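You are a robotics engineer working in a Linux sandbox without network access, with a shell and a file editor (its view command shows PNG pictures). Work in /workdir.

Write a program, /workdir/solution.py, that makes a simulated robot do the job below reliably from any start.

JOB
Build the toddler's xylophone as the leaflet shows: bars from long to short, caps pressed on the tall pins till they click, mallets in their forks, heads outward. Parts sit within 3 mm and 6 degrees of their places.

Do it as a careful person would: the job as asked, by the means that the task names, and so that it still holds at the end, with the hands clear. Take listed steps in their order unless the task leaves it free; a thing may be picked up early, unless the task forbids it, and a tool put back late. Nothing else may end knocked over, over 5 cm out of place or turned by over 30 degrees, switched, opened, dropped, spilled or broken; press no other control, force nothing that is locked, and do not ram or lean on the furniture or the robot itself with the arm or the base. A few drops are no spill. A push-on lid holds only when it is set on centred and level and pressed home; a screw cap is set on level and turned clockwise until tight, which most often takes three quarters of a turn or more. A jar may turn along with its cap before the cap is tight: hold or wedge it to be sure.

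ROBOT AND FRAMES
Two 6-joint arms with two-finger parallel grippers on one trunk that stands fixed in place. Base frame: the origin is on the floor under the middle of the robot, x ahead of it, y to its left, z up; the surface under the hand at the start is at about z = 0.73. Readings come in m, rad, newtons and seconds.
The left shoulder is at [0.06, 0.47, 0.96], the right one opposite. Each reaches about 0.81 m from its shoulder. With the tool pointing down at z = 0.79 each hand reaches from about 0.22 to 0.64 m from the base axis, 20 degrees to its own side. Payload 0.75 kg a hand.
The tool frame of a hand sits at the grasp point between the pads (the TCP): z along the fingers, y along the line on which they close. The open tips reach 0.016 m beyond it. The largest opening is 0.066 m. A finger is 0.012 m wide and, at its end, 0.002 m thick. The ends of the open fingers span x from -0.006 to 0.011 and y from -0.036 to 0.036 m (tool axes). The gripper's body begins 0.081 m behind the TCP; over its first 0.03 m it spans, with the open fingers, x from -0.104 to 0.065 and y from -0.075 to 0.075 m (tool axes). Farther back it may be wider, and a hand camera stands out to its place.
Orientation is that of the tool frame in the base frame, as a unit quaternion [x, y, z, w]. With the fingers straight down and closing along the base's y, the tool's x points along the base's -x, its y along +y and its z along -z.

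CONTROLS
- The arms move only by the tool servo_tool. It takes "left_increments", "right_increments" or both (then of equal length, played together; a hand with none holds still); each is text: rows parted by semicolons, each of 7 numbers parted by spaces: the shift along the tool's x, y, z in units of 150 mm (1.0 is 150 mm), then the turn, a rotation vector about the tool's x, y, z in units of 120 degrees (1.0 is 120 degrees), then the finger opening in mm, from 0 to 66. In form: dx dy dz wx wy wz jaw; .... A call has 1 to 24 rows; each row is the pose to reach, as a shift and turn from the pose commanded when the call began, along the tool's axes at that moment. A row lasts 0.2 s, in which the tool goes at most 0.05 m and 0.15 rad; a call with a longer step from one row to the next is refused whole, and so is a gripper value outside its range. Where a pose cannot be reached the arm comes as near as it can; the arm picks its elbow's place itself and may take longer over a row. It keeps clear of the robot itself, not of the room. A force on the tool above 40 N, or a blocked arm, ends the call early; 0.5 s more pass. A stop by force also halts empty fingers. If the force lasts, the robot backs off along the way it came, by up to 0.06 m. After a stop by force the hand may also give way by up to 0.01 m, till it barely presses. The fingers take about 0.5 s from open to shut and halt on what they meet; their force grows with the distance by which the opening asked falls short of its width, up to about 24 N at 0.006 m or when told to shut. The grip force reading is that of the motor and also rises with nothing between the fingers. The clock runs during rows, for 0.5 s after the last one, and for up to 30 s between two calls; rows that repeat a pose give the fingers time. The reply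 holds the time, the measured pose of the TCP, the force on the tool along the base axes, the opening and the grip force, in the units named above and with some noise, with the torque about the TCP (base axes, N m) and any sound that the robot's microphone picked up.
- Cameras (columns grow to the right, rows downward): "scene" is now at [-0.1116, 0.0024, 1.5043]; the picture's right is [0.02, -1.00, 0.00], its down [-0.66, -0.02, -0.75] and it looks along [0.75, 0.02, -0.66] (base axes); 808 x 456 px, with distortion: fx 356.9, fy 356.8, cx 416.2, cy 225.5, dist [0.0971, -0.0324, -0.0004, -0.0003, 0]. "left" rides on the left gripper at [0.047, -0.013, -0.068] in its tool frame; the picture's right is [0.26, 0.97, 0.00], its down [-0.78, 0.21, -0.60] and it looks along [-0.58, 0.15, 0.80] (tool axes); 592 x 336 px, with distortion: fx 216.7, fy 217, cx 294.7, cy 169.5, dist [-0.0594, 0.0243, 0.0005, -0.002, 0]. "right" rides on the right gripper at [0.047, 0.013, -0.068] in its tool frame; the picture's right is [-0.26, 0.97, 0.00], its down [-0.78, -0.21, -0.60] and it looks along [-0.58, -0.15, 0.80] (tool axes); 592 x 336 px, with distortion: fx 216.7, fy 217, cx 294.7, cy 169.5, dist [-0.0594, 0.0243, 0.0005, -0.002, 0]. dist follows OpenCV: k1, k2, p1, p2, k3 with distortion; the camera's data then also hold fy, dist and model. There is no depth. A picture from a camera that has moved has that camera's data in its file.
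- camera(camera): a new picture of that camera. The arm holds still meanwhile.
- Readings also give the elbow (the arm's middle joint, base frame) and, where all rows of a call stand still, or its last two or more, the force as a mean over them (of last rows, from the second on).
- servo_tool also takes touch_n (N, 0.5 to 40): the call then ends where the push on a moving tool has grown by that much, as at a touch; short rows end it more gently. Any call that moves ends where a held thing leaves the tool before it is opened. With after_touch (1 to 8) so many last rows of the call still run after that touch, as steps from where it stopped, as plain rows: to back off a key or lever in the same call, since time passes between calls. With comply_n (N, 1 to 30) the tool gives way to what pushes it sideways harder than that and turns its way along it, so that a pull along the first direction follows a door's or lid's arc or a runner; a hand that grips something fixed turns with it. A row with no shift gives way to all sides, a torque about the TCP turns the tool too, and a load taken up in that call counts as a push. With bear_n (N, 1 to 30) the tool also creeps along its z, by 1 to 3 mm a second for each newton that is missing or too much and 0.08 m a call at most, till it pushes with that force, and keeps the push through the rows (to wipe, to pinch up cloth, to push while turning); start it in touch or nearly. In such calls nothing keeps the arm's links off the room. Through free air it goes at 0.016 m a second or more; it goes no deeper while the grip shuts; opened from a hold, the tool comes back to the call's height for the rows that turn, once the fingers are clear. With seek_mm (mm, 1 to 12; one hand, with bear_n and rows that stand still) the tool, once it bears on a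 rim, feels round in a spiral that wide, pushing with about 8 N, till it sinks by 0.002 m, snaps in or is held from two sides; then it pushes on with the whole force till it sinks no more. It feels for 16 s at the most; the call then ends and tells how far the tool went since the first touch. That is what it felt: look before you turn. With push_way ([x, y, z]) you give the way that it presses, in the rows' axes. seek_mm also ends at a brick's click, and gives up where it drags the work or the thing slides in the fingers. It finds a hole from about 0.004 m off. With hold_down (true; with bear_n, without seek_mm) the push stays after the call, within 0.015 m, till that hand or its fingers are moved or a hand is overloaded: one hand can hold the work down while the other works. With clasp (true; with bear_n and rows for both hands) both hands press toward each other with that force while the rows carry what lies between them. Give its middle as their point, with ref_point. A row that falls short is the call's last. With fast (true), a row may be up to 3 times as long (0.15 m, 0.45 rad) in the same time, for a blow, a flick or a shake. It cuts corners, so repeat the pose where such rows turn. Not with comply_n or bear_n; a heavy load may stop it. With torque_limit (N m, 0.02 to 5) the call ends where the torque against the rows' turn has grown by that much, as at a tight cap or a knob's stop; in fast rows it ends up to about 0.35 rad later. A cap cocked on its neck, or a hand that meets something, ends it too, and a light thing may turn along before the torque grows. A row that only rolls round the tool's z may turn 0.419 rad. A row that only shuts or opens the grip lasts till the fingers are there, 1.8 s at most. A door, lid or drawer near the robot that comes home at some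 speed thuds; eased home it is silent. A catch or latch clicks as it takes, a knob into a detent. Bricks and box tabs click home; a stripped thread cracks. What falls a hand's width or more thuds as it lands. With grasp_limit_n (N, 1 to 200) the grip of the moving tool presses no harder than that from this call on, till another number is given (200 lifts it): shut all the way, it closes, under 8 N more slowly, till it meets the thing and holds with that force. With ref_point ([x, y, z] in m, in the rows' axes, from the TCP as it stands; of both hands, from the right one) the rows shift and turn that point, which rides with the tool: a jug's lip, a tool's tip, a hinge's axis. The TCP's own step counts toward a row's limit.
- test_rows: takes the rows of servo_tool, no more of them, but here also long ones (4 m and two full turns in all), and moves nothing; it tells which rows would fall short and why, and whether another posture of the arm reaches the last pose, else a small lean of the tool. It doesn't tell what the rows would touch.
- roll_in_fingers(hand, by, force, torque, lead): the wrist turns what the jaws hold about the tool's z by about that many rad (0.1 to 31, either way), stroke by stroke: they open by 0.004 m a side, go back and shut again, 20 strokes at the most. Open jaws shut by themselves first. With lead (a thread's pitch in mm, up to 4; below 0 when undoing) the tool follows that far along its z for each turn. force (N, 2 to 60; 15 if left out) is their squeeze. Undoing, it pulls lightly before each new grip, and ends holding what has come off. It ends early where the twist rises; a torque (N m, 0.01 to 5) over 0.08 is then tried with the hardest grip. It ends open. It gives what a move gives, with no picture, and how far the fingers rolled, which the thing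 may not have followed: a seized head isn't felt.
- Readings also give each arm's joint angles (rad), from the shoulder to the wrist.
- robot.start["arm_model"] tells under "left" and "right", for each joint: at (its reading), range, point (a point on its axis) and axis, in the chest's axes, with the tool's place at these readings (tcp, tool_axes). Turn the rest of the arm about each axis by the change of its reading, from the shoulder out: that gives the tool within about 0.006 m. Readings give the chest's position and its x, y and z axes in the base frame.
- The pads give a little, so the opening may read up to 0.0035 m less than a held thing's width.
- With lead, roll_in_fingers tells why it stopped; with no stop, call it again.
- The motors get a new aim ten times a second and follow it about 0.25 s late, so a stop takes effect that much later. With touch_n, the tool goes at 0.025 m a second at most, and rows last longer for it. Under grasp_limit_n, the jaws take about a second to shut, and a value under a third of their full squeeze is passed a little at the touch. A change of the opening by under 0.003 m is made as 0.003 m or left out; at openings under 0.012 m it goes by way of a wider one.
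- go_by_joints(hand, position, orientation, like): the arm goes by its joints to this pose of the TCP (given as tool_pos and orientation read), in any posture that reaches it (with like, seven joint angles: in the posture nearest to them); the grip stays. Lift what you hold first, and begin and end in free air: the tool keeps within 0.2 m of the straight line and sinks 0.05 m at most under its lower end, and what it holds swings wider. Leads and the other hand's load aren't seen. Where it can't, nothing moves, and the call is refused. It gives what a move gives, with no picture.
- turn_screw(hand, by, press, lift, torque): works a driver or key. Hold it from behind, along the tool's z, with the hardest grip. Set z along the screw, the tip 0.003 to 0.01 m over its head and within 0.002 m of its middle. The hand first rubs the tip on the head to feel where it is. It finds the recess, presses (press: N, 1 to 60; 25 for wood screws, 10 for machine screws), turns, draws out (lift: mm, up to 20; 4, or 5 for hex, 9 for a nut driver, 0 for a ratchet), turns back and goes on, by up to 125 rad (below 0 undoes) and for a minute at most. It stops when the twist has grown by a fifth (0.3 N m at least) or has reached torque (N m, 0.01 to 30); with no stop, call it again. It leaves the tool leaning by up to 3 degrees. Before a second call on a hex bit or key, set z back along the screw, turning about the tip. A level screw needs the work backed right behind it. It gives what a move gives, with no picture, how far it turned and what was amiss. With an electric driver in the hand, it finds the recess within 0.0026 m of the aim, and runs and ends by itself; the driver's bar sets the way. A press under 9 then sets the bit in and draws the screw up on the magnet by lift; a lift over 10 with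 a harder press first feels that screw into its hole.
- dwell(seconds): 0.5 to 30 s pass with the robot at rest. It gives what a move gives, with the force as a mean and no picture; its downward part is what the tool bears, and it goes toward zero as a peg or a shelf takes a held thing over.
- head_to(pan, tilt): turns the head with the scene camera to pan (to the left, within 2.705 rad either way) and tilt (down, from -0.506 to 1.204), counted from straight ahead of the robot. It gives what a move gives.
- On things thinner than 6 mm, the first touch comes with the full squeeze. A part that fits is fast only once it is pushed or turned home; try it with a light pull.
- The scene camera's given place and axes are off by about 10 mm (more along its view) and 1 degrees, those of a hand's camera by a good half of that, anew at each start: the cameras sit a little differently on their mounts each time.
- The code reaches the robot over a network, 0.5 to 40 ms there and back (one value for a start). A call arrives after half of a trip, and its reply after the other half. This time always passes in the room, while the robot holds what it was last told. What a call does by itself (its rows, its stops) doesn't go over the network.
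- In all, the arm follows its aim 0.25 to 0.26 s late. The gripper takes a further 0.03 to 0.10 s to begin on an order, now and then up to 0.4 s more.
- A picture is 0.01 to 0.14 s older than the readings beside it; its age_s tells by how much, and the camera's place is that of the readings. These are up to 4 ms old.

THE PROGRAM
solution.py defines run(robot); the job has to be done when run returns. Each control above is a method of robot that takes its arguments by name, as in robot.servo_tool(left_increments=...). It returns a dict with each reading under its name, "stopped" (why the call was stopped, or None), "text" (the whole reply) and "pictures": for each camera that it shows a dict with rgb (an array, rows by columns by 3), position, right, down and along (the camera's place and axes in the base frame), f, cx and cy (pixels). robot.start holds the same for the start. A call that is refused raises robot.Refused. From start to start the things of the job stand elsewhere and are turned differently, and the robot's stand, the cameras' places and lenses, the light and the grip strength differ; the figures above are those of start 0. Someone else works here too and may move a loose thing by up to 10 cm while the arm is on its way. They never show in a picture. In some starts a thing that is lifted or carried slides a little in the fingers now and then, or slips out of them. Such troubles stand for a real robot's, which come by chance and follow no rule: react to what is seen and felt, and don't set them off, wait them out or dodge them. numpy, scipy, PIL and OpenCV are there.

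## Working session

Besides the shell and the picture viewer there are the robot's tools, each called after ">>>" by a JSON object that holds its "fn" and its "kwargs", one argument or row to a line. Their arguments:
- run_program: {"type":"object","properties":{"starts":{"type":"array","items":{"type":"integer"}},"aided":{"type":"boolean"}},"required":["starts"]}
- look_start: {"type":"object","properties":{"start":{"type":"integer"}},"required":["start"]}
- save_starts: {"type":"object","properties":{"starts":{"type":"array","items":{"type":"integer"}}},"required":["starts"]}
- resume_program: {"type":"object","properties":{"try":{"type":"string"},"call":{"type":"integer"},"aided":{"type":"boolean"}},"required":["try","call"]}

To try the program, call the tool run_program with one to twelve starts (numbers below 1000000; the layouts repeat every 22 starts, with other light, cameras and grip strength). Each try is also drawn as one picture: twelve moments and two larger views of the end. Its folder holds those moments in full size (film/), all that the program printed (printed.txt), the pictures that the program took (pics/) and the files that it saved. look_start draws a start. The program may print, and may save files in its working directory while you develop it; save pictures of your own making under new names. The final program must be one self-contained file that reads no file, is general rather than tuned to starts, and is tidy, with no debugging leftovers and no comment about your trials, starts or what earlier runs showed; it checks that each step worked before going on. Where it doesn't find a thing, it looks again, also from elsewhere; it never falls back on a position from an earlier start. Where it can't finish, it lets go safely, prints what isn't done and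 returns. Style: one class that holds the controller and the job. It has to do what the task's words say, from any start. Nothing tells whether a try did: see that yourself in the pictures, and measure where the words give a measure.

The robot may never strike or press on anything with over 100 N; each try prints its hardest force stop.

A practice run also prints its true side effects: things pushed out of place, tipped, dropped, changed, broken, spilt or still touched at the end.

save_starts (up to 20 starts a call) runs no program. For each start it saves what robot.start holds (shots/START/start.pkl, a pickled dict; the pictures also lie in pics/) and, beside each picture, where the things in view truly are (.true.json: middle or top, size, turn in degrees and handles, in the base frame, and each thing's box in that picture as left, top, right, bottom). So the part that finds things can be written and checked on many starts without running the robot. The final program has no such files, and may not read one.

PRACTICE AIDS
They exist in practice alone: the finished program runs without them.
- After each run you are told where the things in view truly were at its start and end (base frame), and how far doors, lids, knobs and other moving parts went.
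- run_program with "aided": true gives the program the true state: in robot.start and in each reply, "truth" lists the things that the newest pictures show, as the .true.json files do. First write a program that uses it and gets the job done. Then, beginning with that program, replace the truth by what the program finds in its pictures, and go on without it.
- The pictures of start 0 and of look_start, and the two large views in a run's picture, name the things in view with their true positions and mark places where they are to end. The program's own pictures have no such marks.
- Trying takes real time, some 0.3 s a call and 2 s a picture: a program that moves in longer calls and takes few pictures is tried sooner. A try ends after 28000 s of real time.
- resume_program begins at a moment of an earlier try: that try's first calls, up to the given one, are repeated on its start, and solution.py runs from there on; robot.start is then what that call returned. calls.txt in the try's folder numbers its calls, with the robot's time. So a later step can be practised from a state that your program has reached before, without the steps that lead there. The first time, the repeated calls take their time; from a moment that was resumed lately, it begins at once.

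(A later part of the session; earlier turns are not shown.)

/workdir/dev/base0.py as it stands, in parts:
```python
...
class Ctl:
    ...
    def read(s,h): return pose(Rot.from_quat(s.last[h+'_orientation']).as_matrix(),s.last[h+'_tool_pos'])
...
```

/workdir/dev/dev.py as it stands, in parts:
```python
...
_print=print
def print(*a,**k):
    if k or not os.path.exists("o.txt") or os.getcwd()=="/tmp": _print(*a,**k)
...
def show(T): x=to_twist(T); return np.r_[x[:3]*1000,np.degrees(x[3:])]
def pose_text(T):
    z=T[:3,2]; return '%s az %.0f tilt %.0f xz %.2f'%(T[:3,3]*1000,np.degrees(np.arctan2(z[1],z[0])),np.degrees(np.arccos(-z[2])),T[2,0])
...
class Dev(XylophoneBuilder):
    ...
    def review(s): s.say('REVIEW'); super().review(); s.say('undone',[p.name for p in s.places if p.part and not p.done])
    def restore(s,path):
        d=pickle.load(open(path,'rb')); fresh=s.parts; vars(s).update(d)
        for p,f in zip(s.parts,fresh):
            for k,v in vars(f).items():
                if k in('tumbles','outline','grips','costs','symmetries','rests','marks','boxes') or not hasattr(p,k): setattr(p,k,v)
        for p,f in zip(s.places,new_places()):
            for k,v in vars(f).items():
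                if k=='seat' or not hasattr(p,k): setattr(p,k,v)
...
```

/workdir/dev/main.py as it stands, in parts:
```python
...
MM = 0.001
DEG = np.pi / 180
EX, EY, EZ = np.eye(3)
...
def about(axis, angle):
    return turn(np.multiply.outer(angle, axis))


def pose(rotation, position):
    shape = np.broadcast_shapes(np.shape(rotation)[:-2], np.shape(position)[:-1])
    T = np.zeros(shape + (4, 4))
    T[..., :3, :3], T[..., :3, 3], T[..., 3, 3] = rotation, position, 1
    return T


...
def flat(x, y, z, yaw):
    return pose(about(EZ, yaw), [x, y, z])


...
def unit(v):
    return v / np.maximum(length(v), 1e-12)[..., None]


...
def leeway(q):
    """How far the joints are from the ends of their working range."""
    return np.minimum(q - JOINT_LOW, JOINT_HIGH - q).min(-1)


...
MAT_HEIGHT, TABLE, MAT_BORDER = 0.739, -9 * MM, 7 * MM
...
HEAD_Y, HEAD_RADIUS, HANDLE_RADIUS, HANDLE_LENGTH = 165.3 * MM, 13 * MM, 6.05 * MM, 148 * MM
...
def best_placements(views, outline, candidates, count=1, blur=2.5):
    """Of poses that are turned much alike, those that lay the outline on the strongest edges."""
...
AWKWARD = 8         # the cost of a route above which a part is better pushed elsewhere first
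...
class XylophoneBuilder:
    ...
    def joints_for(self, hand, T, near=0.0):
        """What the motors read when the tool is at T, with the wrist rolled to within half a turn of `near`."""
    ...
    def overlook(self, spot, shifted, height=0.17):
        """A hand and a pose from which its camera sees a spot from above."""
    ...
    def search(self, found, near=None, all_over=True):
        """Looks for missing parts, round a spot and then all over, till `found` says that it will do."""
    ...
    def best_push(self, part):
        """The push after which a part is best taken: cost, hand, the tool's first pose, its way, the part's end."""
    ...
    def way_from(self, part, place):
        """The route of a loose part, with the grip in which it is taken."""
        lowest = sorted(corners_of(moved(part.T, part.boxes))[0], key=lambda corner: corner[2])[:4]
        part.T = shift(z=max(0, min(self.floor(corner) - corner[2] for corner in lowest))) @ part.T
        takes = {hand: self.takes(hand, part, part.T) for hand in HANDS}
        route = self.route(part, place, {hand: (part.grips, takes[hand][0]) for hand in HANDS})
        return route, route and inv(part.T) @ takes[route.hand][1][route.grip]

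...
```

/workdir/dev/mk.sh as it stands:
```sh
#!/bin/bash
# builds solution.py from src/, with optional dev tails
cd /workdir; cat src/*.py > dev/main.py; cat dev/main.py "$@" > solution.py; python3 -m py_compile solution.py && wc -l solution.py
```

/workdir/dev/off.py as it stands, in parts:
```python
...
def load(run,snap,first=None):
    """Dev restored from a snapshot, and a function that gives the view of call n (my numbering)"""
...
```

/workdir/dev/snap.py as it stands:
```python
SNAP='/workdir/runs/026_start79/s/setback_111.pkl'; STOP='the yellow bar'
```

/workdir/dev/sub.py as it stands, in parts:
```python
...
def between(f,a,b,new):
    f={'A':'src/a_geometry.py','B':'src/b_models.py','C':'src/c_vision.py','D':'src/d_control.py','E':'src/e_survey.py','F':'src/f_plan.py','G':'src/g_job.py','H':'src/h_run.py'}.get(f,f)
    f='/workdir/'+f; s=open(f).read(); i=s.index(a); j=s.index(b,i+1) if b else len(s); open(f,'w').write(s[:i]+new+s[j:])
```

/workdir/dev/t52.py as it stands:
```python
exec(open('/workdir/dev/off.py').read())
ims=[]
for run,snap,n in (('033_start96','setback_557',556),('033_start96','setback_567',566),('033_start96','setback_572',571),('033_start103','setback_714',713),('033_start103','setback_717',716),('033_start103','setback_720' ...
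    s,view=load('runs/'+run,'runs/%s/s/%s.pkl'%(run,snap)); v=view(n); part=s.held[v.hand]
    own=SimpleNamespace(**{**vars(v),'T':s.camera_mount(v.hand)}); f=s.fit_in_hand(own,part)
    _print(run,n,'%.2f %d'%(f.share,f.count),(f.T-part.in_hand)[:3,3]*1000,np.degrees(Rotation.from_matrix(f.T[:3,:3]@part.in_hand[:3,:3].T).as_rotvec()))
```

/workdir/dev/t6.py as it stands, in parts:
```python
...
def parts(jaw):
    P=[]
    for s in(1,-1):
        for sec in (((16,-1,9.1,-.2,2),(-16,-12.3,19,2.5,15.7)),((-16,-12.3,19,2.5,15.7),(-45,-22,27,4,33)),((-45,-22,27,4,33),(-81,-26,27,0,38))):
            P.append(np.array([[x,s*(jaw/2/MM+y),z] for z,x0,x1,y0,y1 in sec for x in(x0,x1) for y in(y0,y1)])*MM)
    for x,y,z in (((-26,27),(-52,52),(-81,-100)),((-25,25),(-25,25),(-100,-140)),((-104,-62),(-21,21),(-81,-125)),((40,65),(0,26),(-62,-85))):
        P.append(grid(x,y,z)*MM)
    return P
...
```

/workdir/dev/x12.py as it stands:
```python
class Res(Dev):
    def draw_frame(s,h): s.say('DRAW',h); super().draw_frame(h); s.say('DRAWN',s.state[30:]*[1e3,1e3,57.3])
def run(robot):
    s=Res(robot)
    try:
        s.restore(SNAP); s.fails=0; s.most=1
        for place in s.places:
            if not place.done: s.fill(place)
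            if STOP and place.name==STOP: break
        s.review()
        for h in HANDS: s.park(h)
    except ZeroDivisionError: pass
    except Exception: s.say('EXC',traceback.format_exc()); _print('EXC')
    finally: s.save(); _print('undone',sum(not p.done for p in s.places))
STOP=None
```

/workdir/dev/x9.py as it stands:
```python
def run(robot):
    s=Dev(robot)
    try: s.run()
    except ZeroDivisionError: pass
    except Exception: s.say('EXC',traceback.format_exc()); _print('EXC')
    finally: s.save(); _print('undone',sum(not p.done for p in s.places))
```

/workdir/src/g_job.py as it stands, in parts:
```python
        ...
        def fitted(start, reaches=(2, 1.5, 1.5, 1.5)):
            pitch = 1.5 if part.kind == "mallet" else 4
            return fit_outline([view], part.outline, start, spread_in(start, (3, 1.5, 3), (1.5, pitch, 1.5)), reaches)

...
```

```bash
cd /workdir; sed -n 1,215p src/c_vision.py
```

```text
# ---------------------------------------------------------------- pictures

def make_view(picture, T, balance):
    """A picture with its lens and the camera's pose T; `free` marks what the hand doesn't hide."""
    image = picture["rgb"].astype(np.float32) * np.float32(balance)
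    return SimpleNamespace(image=image, T=T, free=np.ones(image.shape[:2], np.uint8),
                           focal=np.array([picture["f"], picture["fy"]]),
                           centre=np.array([picture["cx"], picture["cy"]]), lens=picture["dist"])


def project(view, points):
    """Pixels of points given in the camera's axes."""
    depth = np.maximum(points[..., 2], 1e-4)
    x, y = points[..., 0] / depth, points[..., 1] / depth
    r = np.minimum(x * x + y * y, 4)
    k1, k2, p1, p2, k3 = view.lens
    gain = 1 + r * (k1 + r * (k2 + r * k3))
    bent = np.stack([x * gain + 2 * p1 * x * y + p2 * (r + 2 * x * x),
                     y * gain + p1 * (r + 2 * y * y) + 2 * p2 * x * y], -1)
    return np.clip(bent * view.focal + view.centre, -1e4, 1e4)


def pixels_of(view, points):
    return project(view, apply(inv(view.T), points))


def on_level(view, pixels, height):
    """The points at that height which the pixels show."""
    normalized = (np.float64(pixels).reshape(-1, 1, 2) - view.centre) / view.focal
    rays = cv2.undistortPoints(normalized, np.eye(3), np.asarray(view.lens))[:, 0]
    rays = np.c_[rays, np.ones(len(rays))] @ view.T[:3, :3].T
    return view.T[:3, 3] + rays * ((height - view.T[2, 3]) / np.minimum(rays[:, 2], -0.02))[:, None]


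def sample(image, pixels, smooth=cv2.INTER_CUBIC):
    if not pixels.size:
        return np.zeros(pixels.shape[:-1] + image.shape[2:], image.dtype)
    rows = np.float32(pixels).reshape(-1, pixels.shape[-2], 2)
    values = cv2.remap(image, rows, None, smooth, borderMode=cv2.BORDER_REPLICATE)
    return values.reshape(pixels.shape[:-1] + image.shape[2:])


def in_sight(view, pixels):
    size = np.array(view.free.shape[::-1])
    inside = ((pixels > 3) & (pixels < size - 4)).all(-1)
    return inside & (sample(view.free, pixels, cv2.INTER_NEAREST) > 0)


def hide(view, corners, margin=3):
    """Marks the convex thing with these corners, in the camera's axes, as being in the way."""
    points = corners[:, None] + (corners - corners[:, None]) * np.linspace(0, 0.5, 9)[:, None, None, None]
    points = points.reshape(-1, 3)
    points = points[length(points[:, :2]) < 2.5 * points[:, 2]]
    if len(points) > 2:
        outline = cv2.convexHull(np.int32(np.round(project(view, points))))
        cv2.fillConvexPoly(view.free, outline, 0)
        cv2.polylines(view.free, [outline], True, 0, 2 * margin)


def shadowed(points, eye, boxes):
    """Which points lie behind one of the boxes, seen from the eye."""
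    if not boxes:
        return np.zeros(len(points), bool)
    back = inv(np.array([b.T for b in boxes]))
    half = np.array([b.half for b in boxes])[:, None] + MM
    start = apply(back, points)
    ray = unit(apply(back, eye[None]) - start) + 1e-9
    first, second = (-half - start) / ray, (half - start) / ray
    enter, leave = np.minimum(first, second).max(-1), np.maximum(first, second).min(-1)
    return ((enter < leave) & (leave > 3 * MM)).any(0)


def traced(view, outline, T, boxes):
    """The outline's rows that no box hides, with their pixels and outward normals."""
    to_camera = inv(view.T) @ T
    rows = outline(inv(to_camera)[:3, 3])
    rows = rows[~shadowed(apply(T, rows[:, :3]), view.T[:3, 3], boxes)]
    pixels = project(view, apply(to_camera, rows[:, :3]))
    along, out = (project(view, apply(to_camera, rows[:, :3] + 1e-4 * rows[:, k:k + 3])) - pixels for k in (3, 6))
    normals = unit(along)[:, ::-1] * [1, -1]
    return rows, pixels, normals * np.where((normals * out).sum(1) < 0, -1, 1)[:, None]


def steepness(change, mixes):
    return np.where(mixes.any(-1), (change * mixes).sum(-1), length(change) * 0.7)


def find_edges(image, pixels, normals, mixes, reach):
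    """Looks along each normal for the nearest strong edge: its offset in pixels, and if there is one."""
    steps = np.arange(-reach - 1.5, reach + 1.51, 0.25)
    line = pixels[:, None] + normals[:, None] * steps[:, None]
    profile = np.mean([sample(image, line + k * normals[:, None, ::-1] * [1, -1]) for k in (-0.8, 0, 0.8)], 0)
    slope = ndimage.gaussian_filter1d(profile, 2, axis=1, order=1) * 4
    strength = steepness(slope, mixes[:, None])
    peak = (strength[:, 5:-5] >= strength[:, 4:-6]) & (strength[:, 5:-5] >= strength[:, 6:-4])
    weighted = strength[:, 5:-5] * peak * np.exp(-0.5 * (steps[5:-5] / reach) ** 2)
    best, each = np.argmax(weighted, 1) + 5, np.arange(len(pixels))
    before, top, after = (strength[each, best + k] for k in (-1, 0, 1))
    offsets = steps[best] + 0.25 * np.clip(0.5 * (before - after) / (before - 2 * top + after - 1e-9), -1, 1)
    return offsets, (weighted.max(1) > 0) & (top > 5)


def fit_outline(views, outline, expected, covariance, reaches, start=None, boxes=()):
    """Moves a thing's pose till its outline lies on the edges in the views.

    The covariance, in the thing's own axes, tells how far it may be from the expected pose.
    The result has the pose, its covariance, the number and share of the points that agree,
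    and the strain: the squared distance from the expected pose in standard deviations.
    """
    T = expected if start is None else start
    prior = inv(covariance)
    information, count, total = prior, 0, 1
    for reach in reaches:
        slopes, offsets, total = [np.zeros((0, 6))], [np.zeros(0)], 0
        for view in views:
            rows, pixels, normals = traced(view, outline, T, boxes)
            keep = in_sight(view, pixels)
            if keep.sum() < 3:
                continue
            rows, pixels, normals = rows[keep], pixels[keep], normals[keep]
            offset, found = find_edges(view.image, pixels, normals, rows[:, 9:], reach)
            to_camera = inv(view.T) @ T
            pull = np.stack([((project(view, apply(to_camera, rows[:, :3] + 1e-5 * axis)) - pixels) * normals).sum(1)
                             for axis in (EX, EY, EZ)], -1) / 1e-5
            slopes.append(np.c_[pull, np.cross(rows[:, :3], pull)][found])
            offsets.append(offset[found])
            total += len(rows)
        slopes, offsets = np.vstack(slopes), np.concatenate(offsets)
        astray, step = to_twist(inv(expected) @ T), np.zeros(6)
        for scale in (2, 1, 0.5, 0.3, 0.3):
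            weights = 1 / (1 + ((offsets - slopes @ step) / (scale * reach)) ** 2) / (0.3 + 0.2 * reach) ** 2
            information = slopes.T @ (slopes * weights[:, None]) + prior
            step = np.linalg.solve(information, slopes.T @ (weights * offsets) - prior @ astray)
        T = T @ from_twist(step)
        count = int((abs(offsets - slopes @ step) < 0.7).sum())
    return SimpleNamespace(T=T, covariance=inv(information), count=count, share=count / max(total, 1),
                           strain=(astray + step) @ prior @ (astray + step))


def best_placements(views, outline, candidates, count=1, blur=2.5):
    """Of poses that are turned much alike, those that lay the outline on the strongest edges."""
    scores = np.zeros(len(candidates))
    for view in views:
        rows, _, normals = traced(view, outline, candidates[len(candidates) // 2], ())
        every = max(1, len(rows) // 120)
        rows, across = rows[::every], blur * normals[::every]
        soft = cv2.GaussianBlur(view.image, (0, 0), blur)
        for first in range(0, len(candidates), 4000):
            pixels = project(view, apply(inv(view.T) @ candidates[first:first + 4000], rows[:, :3]))
            rise = sample(soft, pixels + across, cv2.INTER_LINEAR) - sample(soft, pixels - across, cv2.INTER_LINEAR)
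            strength = np.sqrt(np.clip(steepness(rise, rows[:, 9:]), 0, 60))
            scores[first:first + 4000] += (strength * in_sight(view, pixels)).sum(1)
    best = []
    for _ in range(count):
        best.append(candidates[np.argmax(scores)])
        scores[length(candidates[:, :3, 3] - best[-1][:3, 3]) < 0.02] = 0
    return best


# ---------------------------------------------------------------- finding the parts

def colouring(rgb):
    """Hue in degrees, chroma and saturation."""
    red, green, blue = np.moveaxis(rgb, -1, 0)
    first, second = red - (green + blue) / 2, 0.866 * (green - blue)
    return np.degrees(np.arctan2(second, first)), np.hypot(first, second), 1 - rgb.min(-1) / (rgb.max(-1) + 1)


def hue_gap(first, second):
    return abs((first - second + 180) % 360 - 180)


def colour_at(view, points):
    """The middling colour of those of the points that are in sight, or None."""
    pixels = pixels_of(view, points)
    pixels = pixels[in_sight(view, pixels)]
    return np.median(sample(view.image, pixels, cv2.INTER_LINEAR), 0) if len(pixels) > 2 else None


def patches(view, mask, height):
    """The patches of a mask, laid on a level: middle, heading, length, width and area of each."""
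    mask = cv2.morphologyEx(np.uint8(mask) & view.free, cv2.MORPH_OPEN, np.ones((3, 3), np.uint8))
    for contour in cv2.findContours(mask, cv2.RETR_EXTERNAL, cv2.CHAIN_APPROX_SIMPLE)[0]:
        if cv2.contourArea(contour) > 20:
            points = np.float32(on_level(view, contour, height)[:, :2] / MM)
            middle, sides, angle = cv2.minAreaRect(points)
            if length(np.array(middle) * MM - view.T[:2, 3]) < 1.7 * (view.T[2, 3] - height):
                yield SimpleNamespace(middle=np.array(middle) * MM, heading=(angle + 90 * (sides[1] > sides[0])) * DEG,
                                      long=max(sides) * MM, wide=min(sides) * MM,
                                      area=cv2.contourArea(points) * MM ** 2)


def bar_named(view, index, T):
    """Tells whether a bar at T would show that bar's colour."""
    facing = 5 * MM * unit(apply(inv(T), view.T[:3, 3]) * [0, 1, 1])
    stripes = grid(np.linspace(-0.45, 0.45, 24) * BAR_LENGTH[index], (-5 * MM, 5 * MM), [0])
    colour = colour_at(view, apply(T, facing + stripes))
    if colour is None:
        return False
    hue, chroma, saturation = colouring(colour)
    gaps = np.hypot(hue_gap(hue, BAR_HUES) / 12, (saturation - BAR_SATURATIONS) / 0.3)
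    return gaps.argmin() == index and gaps.min() < 2.5 and chroma > 0.45 * BAR_CHROMAS[index]


def bar_guesses(view, index, floor):
    """Poses where patches of the bar's colour and shape lie, best first."""
    hue, chroma, _ = view.colours
    near = hue_gap(hue, BAR_HUES[index]) < (11, 8, 9, 30, 22, 16, 35, 18)[index]
    guesses, full = [], BAR_LENGTH[index]
    for level in (1.1, 0.9, 0.72, 0.55, 0.4):
        for patch in patches(view, near & (chroma > level * BAR_CHROMAS[index]), BAR_THICKNESS):
            filled = patch.area > 0.6 * patch.long * patch.wide
            if filled and 0.04 < patch.long < full + 0.025 and 0.009 < patch.wide < 0.045:
                guesses.append((abs(patch.long - full) / 3 + abs(patch.wide - BAR_WIDTH), patch))
```

```bash
cd /workdir; python3 - <<'E'
import sys; sys.path.insert(0,'/workdir/dev')
from sub import *
between('G','            if part.width == 2 * HEAD_RADIUS:','            if slipped.share >','''            starts = best_placements([view], part.outline, around, blur=1.5)
            if part.width == 2 * HEAD_RADIUS:
                # Held by its round head, a mallet can also swing sideways.
                swings = about(unit(np.cross(EX, part.in_hand[1, :3])), np.arange(-13, 14, 2) * DEG)
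                starts += list(part.in_hand @ pose(swings, np.zeros(3)))
            slipped = max((fitted(start, (3, 2, 1.5, 1.5)) for start in starts), key=agreement)
''')
E
sed -n '/def fit_in_hand/,/def inspect/p' src/g_job.py; dev/mk.sh dev/dev.py dev/x9.py; python3 dev/t52.py
```

```text
    def fit_in_hand(self, view, part):
        """Fits a held part in a view whose pose is given in the tool's axes."""
        def fitted(start, reaches=(2, 1.5, 1.5, 1.5)):
            pitch = 1.5 if part.kind == "mallet" else 4
            return fit_outline([view], part.outline, start, spread_in(start, (3, 1.5, 3), (1.5, pitch, 1.5)), reaches)

        def agreement(fit):
            return fit.count * fit.share

        if part.kind == "cap":
            # A cap seen end on shows little of its depth and lean, so these are kept near what they were at the grip.
            covariance = spread_in(SIGHT @ part.gripped[:3, :3], (2, 0.7, 1.2), (0.7, 1.4, 1))
            starts = pose(np.eye(3), grid((0, -1, 1, -2, 2), (0, -0.7, 0.7), [0]) @ SIGHT * MM) @ part.gripped
            fits = [fit_outline([view], part.outline, part.gripped, covariance, (1.5,) * 3, start) for start in starts]
            return max(fits, key=lambda fit: fit.share - 0.008 * fit.strain)
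        fit = fitted(part.in_hand)
        if fit.share < 0.85:
            fit = max(fit, fitted(part.in_hand, (5, 4, 3, 2, 1.5, 1.5)), key=agreement)
        if fit.share < 0.85:
            slips = grid(np.arange(-14, 15, 2) * MM, [0], np.arange(-14, 15, 2) * MM, np.arange(-30, 31, 3) * DEG)
            around = pose(about(EY, slips[:, 3]), PAD + slips[:, :3]) @ shift(*-PAD) @ part.in_hand
            starts = best_placements([view], part.outline, around, blur=1.5)
            if part.width == 2 * HEAD_RADIUS:
                # Held by its round head, a mallet can also swing sideways.
                swings = about(unit(np.cross(EX, part.in_hand[1, :3])), np.arange(-13, 14, 2) * DEG)
                starts += list(part.in_hand @ pose(swings, np.zeros(3)))
            slipped = max((fitted(start, (3, 2, 1.5, 1.5)) for start in starts), key=agreement)
            if slipped.share > max(0.65, fit.share + 0.1):
                fit = max(fit, slipped, key=agreement)
        return fit

    def inspect(self, hand, over_frame=True):
2258 solution.py
033_start96 556 0.90 75 [ 0.5 -0.   0.3] [ 3.   0.2 -3.8]
033_start96 566 0.90 72 [ 0.5 -0.1 -1. ] [ 3.5  3.3 -2.7]
033_start96 571 0.87 69 [ 0.7 -0.2 -1.1] [ 4.3  4.2 -3.4]
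033_start103 713 0.96 87 [-0.4  0.1 -1. ] [-4.2  0.7  3.6]
033_start103 716 0.89 81 [-0.4  0.1 -1. ] [-4.2  0.3  3.8]
033_start103 719 0.88 81 [-0.4  0.1 -0.9] [-4.3  0.3  3.9]
```

```bash
cd /workdir; sed -i 's/^    def restore(s,path):/    def restore(s,path):\n        s._restore(path); s.furniture[0]=TRUNK_PLATE\n    def _restore(s,path):/' dev/dev.py; dev/mk.sh dev/dev.py dev/x9.py; cat > dev/t53.py <<'E'
exec(open('/workdir/dev/off.py').read())
def case(name,T):
    s,view=load('runs/033_start104','runs/033_start104/s/setback_80.pkl'); s.note=lambda*a:None; s.mishaps=[]
    part=[p for p in s.parts if p.name==name and p.seat is None][0]
    if name!='red bar': s.parts[0].T=None
    place=[p for p in s.places if p.kind==part.kind and (part.kind!='bar' or p.index==part.index)][0]
    part.T=T@part.rests[0]
    h,O=s.overlook(part.T[:3,3],0.3,0.1); _print(name,show(part.T),'overlook',h,pose_text(O),'lee %.2f'%leeway(s.joints_for(h,O)))
    for k in range(3):
        t=time.time(); r,g=s.way_from(part,place); _print('   route',r and ('%.1f'%r.cost,r.hand,r.final,pose_text(part.T@g)),'%.1fs'%(time.time()-t))
        if r and r.cost<AWKWARD+3*k: break
        t=time.time(); p=s.best_push(part); _print('   push',p and ('%.1f'%p[0],p[1],pose_text(p[2]),p[3]*1000,show(p[4])),'%.1fs'%(time.time()-t))
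        if not p: break
        part.T=p[4]
F=lambda x,y,a:flat(x*MM,y*MM,TABLE,a*DEG)
C=[('red bar',F(205,73,90)),('red bar',F(185,0,90)),('pink bar',F(200,-100,120)),('blue bar',F(200,30,0)),('teal bar',F(240,-200,60)),('cap',F(185,50,0)),('cap',F(200,-300,0)),('mallet',F(200,50,90)),('mallet',F(190,-60,150))]
for c in C[int(sys.argv[1])::2]: case(*c)
E
export OMP_NUM_THREADS=1; (timeout 550 python3 dev/t53.py 0 > /tmp/a0.txt 2>&1 &  timeout 550 python3 dev/t53.py 1 > /tmp/a1.txt 2>&1; wait); cat /tmp/a0.txt /tmp/a1.txt
```

```text
2260 solution.py
red bar [205.   73.   -3.5   0.    0.   90. ] overlook left [254.5  23.5 100. ] az 135 tilt 30 xz 0.50 lee 0.18
   route None 0.3s
   push ('1.1', 'left', '[213.9 114.8  15.1] az 165 tilt 35 xz 0.57', array([100. , 173.2,   0. ]), array([305. , 246.2,  -3.5,   0. ,   0. ,  90. ])) 10.4s
   route ('0.0', 'left', True, '[305.  241.    7.7] az 90 tilt 30 xz 0.50') 0.1s
pink bar [ 200.  -100.    -3.5    0.     0.   120. ] overlook right [ 249.5 -149.5  100. ] az 135 tilt 35 xz 0.57 lee 0.72
   route ('7.6', 'right', True, '[ 224.8 -140.1    4.7] az 138 tilt 45 xz 0.71') 0.4s
teal bar [ 240.  -200.    -3.5    0.     0.    60. ] overlook right [ 255. -226.  100.] az 120 tilt 35 xz 0.57 lee 0.58
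   route ('2.1', 'right', True, '[ 253.7 -176.3    4.7] az -120 tilt 45 xz 0.71') 0.1s
cap [ 200. -300.   -2.    0.    0.    0.] overlook right [ 249.5 -349.5  100. ] az 135 tilt 35 xz 0.57 lee 0.51
   route ('1.9', 'right', False, '[ 211.7 -300.     5.8] az 180 tilt 40 xz 0.64') 0.4s
mallet [190.  -60.    4.    3.5  -0.9 150. ] overlook right [250.6 -95.  100. ] az 150 tilt 35 xz 0.57 lee 0.69
   route ('1.1', 'right', True, '[253.6 -96.7   6.8] az 150 tilt 33 xz 0.54') 0.6s
red bar [185.    0.   -3.5   0.    0.   90. ] overlook right [245.6 -35.  100. ] az 150 tilt 35 xz 0.57 lee 0.57
   route None 0.4s
   push None 0.8s
blue bar [200.   30.   -3.5   0.    0.    0. ] overlook left [267.6  11.9 100. ] az 165 tilt 35 xz 0.57 lee 0.16
   route ('1.7', 'right', True, '[225.2  30.    7.7] az 180 tilt 30 xz 0.50') 0.0s
cap [185.  50.  -2.   0.   0.   0.] overlook left [245.6  15.  100. ] az 150 tilt 35 xz 0.57 lee 0.13
   route ('4.7', 'left', False, '[193.8  50.    9. ] az 180 tilt 55 xz -0.82') 0.4s
mallet [200.   50.    4.    2.1  -2.1  90. ] overlook left [249.5   0.5 100. ] az 135 tilt 25 xz 0.42 lee 0.16
   route ('4.4', 'left', True, '[208.8   4.8  11.6] az -176 tilt 42 xz 0.02') 0.5s
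```

```bash
cd /workdir; sed -i "s/^C=\[.*/C=[('red bar',F(195,0,90)),('pink bar',F(193,-100,90))]/" dev/t53.py; export OMP_NUM_THREADS=1; (timeout 550 python3 dev/t53.py 0 > /tmp/a0.txt 2>&1 &  timeout 550 python3 dev/t53.py 1 > /tmp/a1.txt 2>&1; wait); cat /tmp/a0.txt /tmp/a1.txt; echo "SNAP='/workdir/runs/033_start104/s/setback_80.pkl'; STOP='the orange bar'" > dev/snap.py; dev/mk.sh dev/dev.py dev/x12.py dev/snap.py
```

```text
red bar [195.    0.   -3.5   0.    0.   90. ] overlook right [255.6 -35.  100. ] az 150 tilt 35 xz 0.57 lee 0.56
   route None 0.3s
   push ('1.7', 'right', '[206.3 -44.2  13.3] az 180 tilt 45 xz 0.71', array([ 100. , -173.2,    0. ]), array([ 295. , -173.2,   -3.5,    0. ,    0. ,   90. ])) 8.8s
   route ('0.9', 'left', True, '[ 295.  -156.5    5.8] az -90 tilt 40 xz 0.64') 0.0s
pink bar [ 193.  -100.    -3.5    0.     0.    90. ] overlook right [ 253.6 -135.   100. ] az 150 tilt 35 xz 0.57 lee 0.75
   route None 0.3s
   push ('2.1', 'right', '[203.9 -65.8  13.3] az -165 tilt 45 xz 0.71', array([ 100. , -173.2,    0. ]), array([ 293. , -273.2,   -3.5,    0. ,    0. ,   90. ])) 5.9s
   route ('0.0', 'right', True, '[ 293.  -278.4    7.7] az 90 tilt 30 xz 0.50') 0.0s
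2270 solution.py
```

>>> {"fn": "resume_program", "kwargs": {
  "try": "033_start104",
  "call": 80
}}

```text
start 104: the program ran to its end; ended at 311 s after 96 calls; force stops 0; side effects: none; picture: runs/036_start104/film.png
truly, at the start (base frame, m): xylophone frame middle [0.521, 0.015, 0.766], turned -90.0 degrees; red tone bar middle [0.478, -0.386, 0.744], turned 178.0 degrees; orange tone bar middle [0.595, 0.25, 0.744], turned -93.0 degrees; yellow tone bar middle [0.6, 0.462, 0.744], turned -167.0 degrees; green tone bar middle [0.679, -0.378, 0.744], turned -99.0 degrees; teal tone bar middle [0.551, -0.275, 0.744], turned 11.0 degrees; blue tone bar middle [0.678, 0.407, 0.744], turned -173.0 degrees; purple tone bar middle [0.539, -0.428, 0.744], turned -177.0 degrees; pink tone bar middle [0.454, 0.444, 0.744], turned -112.0 degrees; xylophone mallet middle [0.676, 0.112, 0.755], turned 90.0 degrees; xylophone mallet middle [0.676, -0.083, 0.755], turned -90.0 degrees; pin cap middle [0.588, 0.294, 0.746], turned 60.0 degrees; pin cap middle [0.383, -0.275, 0.746], turned 159.0 degrees; pin cap middle [0.366, 0.05, 0.737], turned 159.0 degrees; pin cap middle [0.367, -0.198, 0.737], turned -167.0 degrees; pin cap middle [0.682, 0.307, 0.746], turned 1.0 degrees
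truly, at the end (base frame, m): xylophone frame middle [0.521, 0.015, 0.766], turned -90.0 degrees; red tone bar middle [0.549, 0.169, 0.778], turned -90.0 degrees; orange tone bar middle [0.55, 0.124, 0.778], turned -90.0 degrees; yellow tone bar middle [0.6, 0.462, 0.744], turned -167.0 degrees; green tone bar middle [0.679, -0.378, 0.744], turned -99.0 degrees; teal tone bar middle [0.551, -0.275, 0.744], turned 11.0 degrees; blue tone bar middle [0.678, 0.407, 0.744], turned -173.0 degrees; purple tone bar middle [0.539, -0.428, 0.744], turned -177.0 degrees; pink tone bar middle [0.454, 0.444, 0.744], turned -112.0 degrees; xylophone mallet middle [0.676, 0.112, 0.755], turned 90.0 degrees; xylophone mallet middle [0.676, -0.083, 0.755], turned -90.0 degrees; pin cap middle [0.588, 0.294, 0.746], turned 60.0 degrees; pin cap middle [0.383, -0.275, 0.746], turned 159.0 degrees; pin cap middle [0.366, 0.05, 0.737], turned 159.0 degrees; pin cap middle [0.367, -0.198, 0.737], turned -167.0 degrees; pin cap middle [0.682, 0.307, 0.746], turned 1.0 degrees
undone 16
```

```bash
cd /workdir; grep -v '  frame' runs/036_start104/o.txt | cut -c1-200 | head -50
```

```text
82 142   check red bar [205.5  73.2  -4.2   0.1   0.   89.5] d [ 0.1  0.6 -0.7] 0.99 147
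82 142 SHOVE red bar left [205.5  73.2  -3.6   0.1   0.   89.5] [214.7 115.   15. ] az 165 tilt 35 xz 0.57 way [100.  173.2   0. ] end [305.5 246.4  -3.5   0.    0.   89.5]
84 157   check red bar [205.1  73.1  -4.3   0.4  -0.2  89.5] d [-0.3 -0.1 -0.7] 0.92 130
99 189 found red bar [304.1 229.6  -3.   -0.   -0.   89.4] 1.00 170
99 189 route red bar left final cost 0.00 [304.  224.4   8.2] az 89 tilt 30 xz 0.50 lee 0.52
101 192   check red bar [304.2 229.   -3.5  -0.1   0.1  89.2] d [ 0.1 -0.6 -0.4] 1.00 159
105 198   check red bar [303.9 229.3  -3.2   0.1  -0.4  89.2] d [-0.2  0.3  0.3] 0.99 137
107 201   gripped w 22.9 short -0.2 [-0.7  0.   0.1]
107 202 SETBACK a move was cut short: stopped in row 5 (left hand): the held thing left the tool; the commanded pose is now the measured one
114 211 found red bar [295.8 227.7  -3.3   0.    0.   97.6] 0.99 158
114 211 route red bar left final cost 0.03 [295.  233.7   7. ] az -82 tilt 35 xz 0.57 lee 0.26
117 219   check red bar [296.8 227.5  -3.2   0.1  -0.1  97.5] d [ 1.  -0.2  0.1] 1.00 160
121 225   check red bar [296.5 227.1  -2.6   0.1  -0.2  97.5] d [-0.3 -0.4  0.6] 0.96 121
123 228   gripped w 22.9 short 0.2 [ 0.3 -0.  -0.1]
124 230 route red bar left final cost 0.01 [547.3 170.5  50. ] az -0 tilt 35 xz 0.57 lee 0.29
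127 239   held d [ 0.2 -0.8  0.1] [0.5 0.4 0.2] 0.99 94
130 244   held d [ 0.  0. -0.] [ 0.2 -0.   0.1] 0.98 93
130 244   lined [ 0.7 -0.1 26.3  0.7 -0.3 26. ] 0.3
137 258   held d [ 0.  0. -0.] [0.2 0.1 0. ] 0.97 92
137 258   lined [-0.1  0.  26.  -0.1 -0.3 25.8] 0.1
139 260   held d [ 0.  0. -0.] [ 0.1 -0.   0.1] 0.97 92
139 260   lined [-1.   0.7 10.4 -1.   0.6 10.5] 0.0
143 265   verify red bar [0.6 0.6 0.2 0.6 0.3 0.3] 1.00 138
143 265 DONE the red bar
143 265 route orange bar left final cost 0.03 [591.7 250.8  17.5] az -3 tilt 25 xz 0.42 lee 0.29
145 267   check orange bar [598.2 252.2   5.8  -0.1   0.1 177. ] d [2.2 1.6 0.3] 1.00 137
148 271   check orange bar [598.2 252.3   5.8  -0.3   0.3 177. ] d [-0.   0.1 -0. ] 1.00 133
150 274   gripped w 22.9 short -0.1 [-1.3  0.  -0.2]
151 275 route orange bar left final cost 0.01 [547.6 126.7  51. ] az 0 tilt 25 xz 0.42 lee 0.35
153 278   held d [-0.4 -0.7  0.1] [-0.   0.3 -0.3] 0.98 108
156 282   held d [-0. -0. -0.] [ 0.1 -0.   0. ] 0.97 107
156 282   lined [-0.4 -0.3 26.4 -0.4 -0.2 26.8] 0.5
158 285   held d [ 0. -0. -0.] [ 0.1 -0.4  0.1] 0.99 109
158 285   lined [-0.9 -0.6 10.2 -0.9 -0.4 11.1] 0.0
164 292   verify orange bar [0.1 0.7 0.8 0.1 0.7 0.4] 1.00 115
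164 292 DONE the orange bar
164 292 REVIEW
166 293   verify red bar [0.6 2.3 0.2 0.5 6.5 0.8] 0.60 52
166 293   verify orange bar [0.1 0.6 0.1 0.1 0.6 0.1] 0.99 146
169 300   verify red bar [0.6 0.6 0.8 0.6 0.3 0.5] 0.96 147
174 309 undone []
175 311 real 175 s, in calls 157 s
```

```bash
cd /workdir; python3 - <<'E'
import glob,re,numpy as np
np.set_printoptions(suppress=True,precision=0)
for d in sorted(glob.glob('runs/0[123]*')):
    try: L=open(d+'/o.txt').read().split('\n')
    except: continue
    if d.split('/')[1][:3] in('025','026') or int(d.split('/')[1][:3])<18: continue
    last=None
    for i,l in enumerate(L):
        m=re.match(r'(\d+) \d+ route (.*?) (left|right) .*cost \S+ \[(.*?)\]',l)
        if m: last=(m[2],np.array(m[4].split(),float),int(m[1]),i)
        if "isn't as it was" in l and last:
            # where next gripped
            pos=None
            for l2 in L[i-2:]:
                m=re.search(r'(check|found) %s \[(.*?)\]'%last[0],l2)
                if m: pos=np.array(m[2].split(),float)[:3]
                if 'gripped' in l2 or 'SHOVE' in l2: break
            print(d[5:],l.split()[0],last[0],last[1][:2],'->',pos, pos is not None and int(np.hypot(*(pos[:2]-last[1][:2]))))
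E
```

```text
021_start1 62 red bar [ 336. -372.] -> [ 349. -368.    9.] 13
021_start1 76 red bar [ 330. -384.] -> [ 349. -368.    9.] 24
021_start1 79 red bar [ 355. -363.] -> [ 349. -368.    9.] 7
021_start11 85 orange bar [581. 254.] -> [637. 251.   5.] 55
021_start2 41 red bar [ 591. -276.] -> [ 504. -283.    6.] 88
021_start2 44 red bar [ 550. -280.] -> [ 504. -283.    6.] 46
021_start21 125 orange bar [743. 351.] -> [757. 313.  -2.] 40
021_start21 140 orange bar [740. 344.] -> [757. 313.  -2.] 35
021_start4 728 mallet [ 441. -146.] -> [ 441. -203.   30.] 57
021_start4 832 mallet [ 281. -359.] -> [ 322. -322.    3.] 54
023_start28 66 red bar [281. -55.] -> [ 266. -120.   -9.] 66
023_start31 706 mallet [ 463. -304.] -> [ 498. -343.   16.] 53
023_start31 759 mallet [ 304. -377.] -> [ 325. -329.    2.] 52
023_start32 277 blue bar [ 548. -106.] -> None False
023_start32 387 cap [586. 114.] -> None False
023_start32 645 cap [732. 248.] -> [738. 247.  -2.] 6
023_start32 648 cap [732. 248.] -> [738. 247.  -2.] 6
023_start32 669 cap [733. 250.] -> [740. 249.  -2.] 6
023_start32 672 cap [733. 250.] -> [740. 249.  -2.] 6
023_start32 679 cap [733. 249.] -> [740. 249.  -2.] 6
023_start32 682 cap [733. 249.] -> [740. 249.  -2.] 6
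023_start35 165 yellow bar [275.  23.] -> [265. -40.  -5.] 63
023_start35 168 yellow bar [271. -10.] -> [265. -40.  -5.] 30
023_start35 426 cap [355. 168.] -> [362. 168.  -2.] 6
023_start36 451 cap [ 359. -253.] -> [ 370. -254.   -1.] 10
023_start36 605 cap [ 572. -145.] -> [ 581. -144.   52.] 9
023_start36 609 cap [ 572. -145.] -> [ 581. -144.   52.] 9
023_start36 651 cap [ 572. -145.] -> [ 581. -144.   52.] 9
023_start36 655 cap [ 572. -145.] -> [ 581. -144.   52.] 9
023_start36 668 cap [ 572. -145.] -> [ 581. -144.   52.] 9
023_start36 702 cap [ 572. -145.] -> [ 581. -144.   52.] 9
023_start36 731 cap [ 572. -145.] -> [ 581. -144.   52.] 9
023_start36 784 cap [ 310. -120.] -> [492. -24.  54.] 205
023_start36 786 cap [ 310. -120.] -> [492. -24.  54.] 205
023_start36 788 cap [ 310. -120.] -> [492. -24.  54.] 205
023_start36 790 cap [ 310. -120.] -> [492. -24.  54.] 205
023_start36 792 cap [ 310. -120.] -> [492. -24.  54.] 205
023_start36 794 cap [ 310. -120.] -> [492. -24.  54.] 205
023_start36 796 cap [423. -86.] -> [492. -24.  54.] 92
023_start36 799 cap [406. -75.] -> [492. -24.  54.] 100
023_start36 801 cap [421. -71.] -> [492. -24.  54.] 85
023_start36 803 cap [421. -71.] -> [492. -24.  54.] 85
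023_start36 807 cap [430. -71.] -> [492. -24.  54.] 77
023_start36 809 cap [430. -71.] -> [492. -24.  54.] 77
023_start36 811 cap [ 373. -100.] -> [492. -24.  54.] 141
023_start36 815 cap [ 350. -133.] -> [492. -24.  54.] 179
023_start36 849 cap [280.  59.] -> [ 240. -218.   16.] 279
023_start36 851 cap [ 382. -278.] -> [ 240. -218.   16.] 154
023_start36 853 cap [ 480. -314.] -> [ 240. -218.   16.] 258
023_start36 856 cap [ 432. -291.] -> [ 240. -218.   16.] 205
023_start36 861 cap [ 389. -273.] -> [ 240. -218.   16.] 159
023_start36 866 cap [ 418. -272.] -> [ 240. -218.   16.] 186
023_start36 869 cap [ 472. -292.] -> [ 240. -218.   16.] 244
023_start36 873 cap [ 461. -283.] -> [ 240. -218.   16.] 230
023_start36 877 cap [ 510. -292.] -> [ 240. -218.   16.] 280
023_start36 882 cap [ 339. -250.] -> [ 240. -218.   16.] 104
023_start36 887 cap [ 317. -237.] -> [ 240. -218.   16.] 80
023_start36 890 cap [ 286. -272.] -> [ 240. -218.   16.] 71
023_start36 893 cap [ 272. -224.] -> [ 240. -218.   16.] 33
023_start36 896 cap [ 225. -223.] -> [ 240. -218.   16.] 15
023_start36 899 cap [ 305. -244.] -> [ 240. -218.   16.] 70
023_start36 902 cap [ 305. -244.] -> [ 240. -218.   16.] 70
023_start36 904 cap [ 255. -208.] -> [ 240. -218.   16.] 18
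023_start36 909 cap [ 255. -208.] -> [ 240. -218.   16.] 18
023_start36 911 cap [ 300. -230.] -> [ 240. -218.   16.] 62
023_start36 914 cap [ 338. -253.] -> [ 240. -218.   16.] 104
023_start36 918 cap [ 283. -242.] -> [ 240. -218.   16.] 49
023_start36 925 cap [ 283. -242.] -> [ 384. -252.   -1.] 101
023_start36 927 cap [ 274. -226.] -> [ 384. -252.   -1.] 113
023_start36 930 cap [ 337. -254.] -> [ 384. -252.   -1.] 46
023_start36 935 cap [ 303. -196.] -> [ 384. -252.   -1.] 98
023_start36 938 cap [ 251. -215.] -> [ 384. -252.   -1.] 137
023_start36 943 cap [ 267. -200.] -> [ 384. -252.   -1.] 127
023_start36 948 cap [ 266. -215.] -> [ 384. -252.   -1.] 123
023_start36 953 cap [ 265. -198.] -> [ 384. -252.   -1.] 130
023_start36 956 cap [ 265. -207.] -> [ 384. -252.   -1.] 126
023_start37 425 cap [ 362. -255.] -> [ 368. -264.   -8.] 10
023_start37 428 cap [ 368. -253.] -> [ 368. -264.   -8.] 10
023_start37 612 cap [568. -35.] -> [ 467. -247.    7.] 235
023_start37 682 cap [578. -94.] -> [582. -51.  57.] 43
023_start37 744 cap [572. -64.] -> [593.  88.  56.] 154
023_start37 774 cap [572. -64.] -> [593.  88.  56.] 154
023_start37 789 cap [572. -64.] -> [593.  88.  56.] 154
023_start37 808 cap [572. -64.] -> [593.  88.  56.] 154
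023_start37 860 cap [572. -64.] -> [593.  88.  56.] 154
023_start37 862 cap [572. -64.] -> [593.  88.  56.] 154
023_start37 878 cap [284.   4.] -> [563. -43.  50.] 283
023_start37 890 cap [564. 198.] -> [563. -43.  50.] 241
023_start37 895 cap [564. 198.] -> [563. -43.  50.] 241
023_start37 903 cap [564. 198.] -> [563. -43.  50.] 241
023_start37 905 cap [564. 198.] -> [563. -43.  50.] 241
023_start37 908 cap [564. 198.] -> [563. -43.  50.] 241
023_start37 914 cap [565. 205.] -> [563. -43.  50.] 248
023_start37 921 cap [565. 205.] -> [563. -43.  50.] 248
023_start37 926 cap [565. 205.] -> [563. -43.  50.] 248
023_start37 932 cap [561. 201.] -> [563. -43.  50.] 243
023_start37 942 cap [564. 200.] -> [563. -43.  50.] 243
023_start37 948 cap [564. 200.] -> [563. -43.  50.] 243
023_start37 950 cap [564. 200.] -> [563. -43.  50.] 243
023_start37 953 cap [564. 200.] -> [563. -43.  50.] 243
023_start37 963 cap [564. 200.] -> [563. -43.  50.] 243
023_start37 965 cap [564. 200.] -> [563. -43.  50.] 243
023_start37 969 cap [549. 194.] -> [563. -43.  50.] 237
023_start37 1071 cap [269.  59.] -> [274.  86.  -2.] 27
023_start38 41 red bar [ 479. -392.] -> [ 494. -325.    5.] 67
023_start38 628 cap [574. -95.] -> [599. -91.  53.] 25
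023_start38 632 cap [586. -94.] -> [599. -91.  53.] 12
023_start38 640 cap [576. -94.] -> [599. -91.  53.] 23
023_start38 646 cap [576. -94.] -> [599. -91.  53.] 23
023_start40 461 cap [282.   8.] -> [269. -30.  -2.] 40
023_start40 487 cap [312.   7.] -> [ 495. -353.    8.] 403
023_start40 493 cap [314.  -1.] -> [ 495. -353.    8.] 395
023_start40 627 cap [312.   7.] -> [312.  -1.  -1.] 8
023_start40 695 cap [ 570. -101.] -> [579. -59.  64.] 43
023_start40 698 cap [ 570. -101.] -> [579. -59.  64.] 43
023_start40 744 cap [ 570. -101.] -> [579. -59.  64.] 43
023_start40 746 cap [ 570. -101.] -> [579. -59.  64.] 43
023_start40 752 cap [ 570. -101.] -> [579. -59.  64.] 43
023_start40 820 cap [ 570. -101.] -> [579. -59.  64.] 43
023_start40 823 cap [ 579. -110.] -> [579. -59.  64.] 50
023_start40 871 cap [570.  63.] -> [579. -59.  64.] 122
023_start40 906 cap [570.  63.] -> [579. -59.  64.] 122
023_start40 942 cap [570.  63.] -> None False
023_start40 965 cap [570.  63.] -> [583. 123.  63.] 61
023_start40 968 cap [570.  63.] -> [583. 123.  63.] 61
023_start40 970 cap [570.  63.] -> [583. 123.  63.] 61
023_start40 1026 cap [570.  63.] -> [583. 123.  63.] 61
023_start40 1042 cap [570.  63.] -> [583. 123.  63.] 61
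023_start40 1044 cap [570.  63.] -> [583. 123.  63.] 61
023_start40 1063 cap [570.  63.] -> [583. 123.  63.] 61
023_start40 1092 cap [583.  28.] -> [580. -16.  57.] 43
023_start40 1098 cap [581.  27.] -> [580. -16.  57.] 42
023_start40 1164 cap [569. -29.] -> [583. -14.  54.] 20
023_start40 1175 cap [569. -29.] -> [583. -14.  54.] 20
023_start40 1191 cap [569. -29.] -> [583. -14.  54.] 20
023_start40 1193 cap [569. -29.] -> [583. -14.  54.] 20
023_start40 1266 cap [572. -26.] -> [583. -14.  54.] 16
023_start40 1281 cap [567. -67.] -> [623.  10.  12.] 95
023_start40 1283 cap [567. -67.] -> [623.  10.  12.] 95
023_start40 1286 cap [567. -67.] -> [623.  10.  12.] 95
023_start40 1288 cap [567. -67.] -> [623.  10.  12.] 95
023_start40 1290 cap [567. -67.] -> [623.  10.  12.] 95
023_start40 1302 cap [567. -67.] -> [623.  10.  12.] 95
023_start40 1304 cap [567. -67.] -> [623.  10.  12.] 95
023_start40 1306 cap [567. -67.] -> [623.  10.  12.] 95
023_start40 1308 cap [567. -67.] -> [623.  10.  12.] 95
023_start40 1310 cap [567. -67.] -> [623.  10.  12.] 95
023_start40 1314 cap [567. -67.] -> [623.  10.  12.] 95
023_start40 1316 cap [567. -67.] -> [623.  10.  12.] 95
023_start40 1318 cap [567. -67.] -> [623.  10.  12.] 95
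023_start40 1320 cap [567. -67.] -> [623.  10.  12.] 95
023_start40 1328 cap [567. -67.] -> [623.  10.  12.] 95
023_start40 1330 cap [567. -67.] -> [623.  10.  12.] 95
023_start40 1332 cap [567. -67.] -> [623.  10.  12.] 95
023_start40 1334 cap [567. -67.] -> [623.  10.  12.] 95
023_start40 1336 cap [567. -67.] -> [623.  10.  12.] 95
024_start36 352 purple bar [ 557. -146.] -> None False
024_start36 396 purple bar [ 557. -146.] -> None False
024_start36 425 purple bar [ 557. -146.] -> None False
024_start36 508 pink bar [282.   2.] -> [275.  57.  -6.] 55
024_start36 656 cap [ 360. -253.] -> [ 370. -254.   -1.] 10
024_start46 176 teal bar [ 571. -221.] -> [ 590. -294.    5.] 76
024_start50 205 blue bar [318.  -9.] -> [280. -10.  -5.] 37
024_start50 530 cap [ 622. -520.] -> [ 625. -524.   -1.] 5
024_start50 533 cap [ 618. -521.] -> [ 625. -524.   -1.] 7
024_start54 150 yellow bar [536.  29.] -> None False
024_start54 397 cap [588.  82.] -> [372. 148.  -1.] 225
027_start81 143 green bar [341.  65.] -> [284. 138.  -4.] 92
027_start81 359 cap [ 362. -254.] -> [ 372. -262.   -2.] 12
027_start81 564 cap [ 607. -470.] -> [ 612. -466.   -1.] 6
027_start81 567 cap [ 614. -474.] -> [ 612. -466.   -1.] 7
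027_start83 67 red bar [283. 118.] -> [310. 218.  -3.] 103
027_start87 83 red bar [538. 126.] -> None False
027_start87 254 blue bar [603. 378.] -> [546. 373.   5.] 57
027_start88 491 cap [403. 218.] -> [392. 224.   9.] 12
027_start90 45 red bar [ 592. -275.] -> [ 524. -272.    6.] 68
029_start75 649 mallet [539. 202.] -> [631. 191.  14.] 93
029_start75 653 mallet [539. 202.] -> [631. 191.  14.] 93
029_start75 658 mallet [528. 202.] -> [631. 191.  14.] 103
029_start75 663 mallet [539. 202.] -> [631. 191.  14.] 92
029_start75 667 mallet [539. 202.] -> [631. 191.  14.] 92
029_start75 672 mallet [528. 202.] -> [631. 191.  14.] 103
029_start75 677 mallet [528. 202.] -> [631. 191.  14.] 103
029_start75 681 mallet [541. 202.] -> [631. 191.  14.] 91
029_start75 685 mallet [541. 202.] -> [631. 191.  14.] 91
029_start75 690 mallet [531. 202.] -> [631. 191.  14.] 101
029_start75 709 mallet [625. 194.] -> [631. 191.  14.] 7
031_start79 168 orange bar [308.  91.] -> [311. 103.   4.] 13
031_start79 218 orange bar [308.  91.] -> None False
031_start79 228 orange bar [308.  91.] -> None False
031_start79 251 orange bar [259.  69.] -> [248.  94.   3.] 27
031_start79 258 orange bar [261.  66.] -> [248.  94.   3.] 30
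031_start79 268 orange bar [260.  69.] -> [248.  94.   3.] 27
031_start79 275 orange bar [261.  65.] -> [248.  94.   3.] 31
031_start79 286 orange bar [260.  68.] -> [248.  94.   3.] 28
031_start79 293 orange bar [254.  82.] -> None False
032_start79 138 orange bar [514.  90.] -> [526.  89.  54.] 11
033_start102 60 red bar [282. -59.] -> [291.  16.  -6.] 75
033_start103 41 red bar [ 598. -272.] -> [ 632. -283.    6.] 35
033_start103 426 cap [ 362. -254.] -> [ 371. -261.   -1.] 10
033_start103 429 cap [ 368. -263.] -> [ 371. -261.   -1.] 3
033_start104 76 red bar [282. 117.] -> [206.  73.  -4.] 87
033_start104 79 red bar [260. 114.] -> [206.  73.  -4.] 68
033_start98 175 green bar [ 369. -230.] -> [ 368. -246.   -3.] 16
033_start98 442 cap [378. 156.] -> [373. 147.  -2.] 10
```

```bash
cd /workdir; rm -rf src_v37; cp -r src src_v37; dev/mk.sh dev/dev.py dev/x9.py
```

```text
2260 solution.py
```

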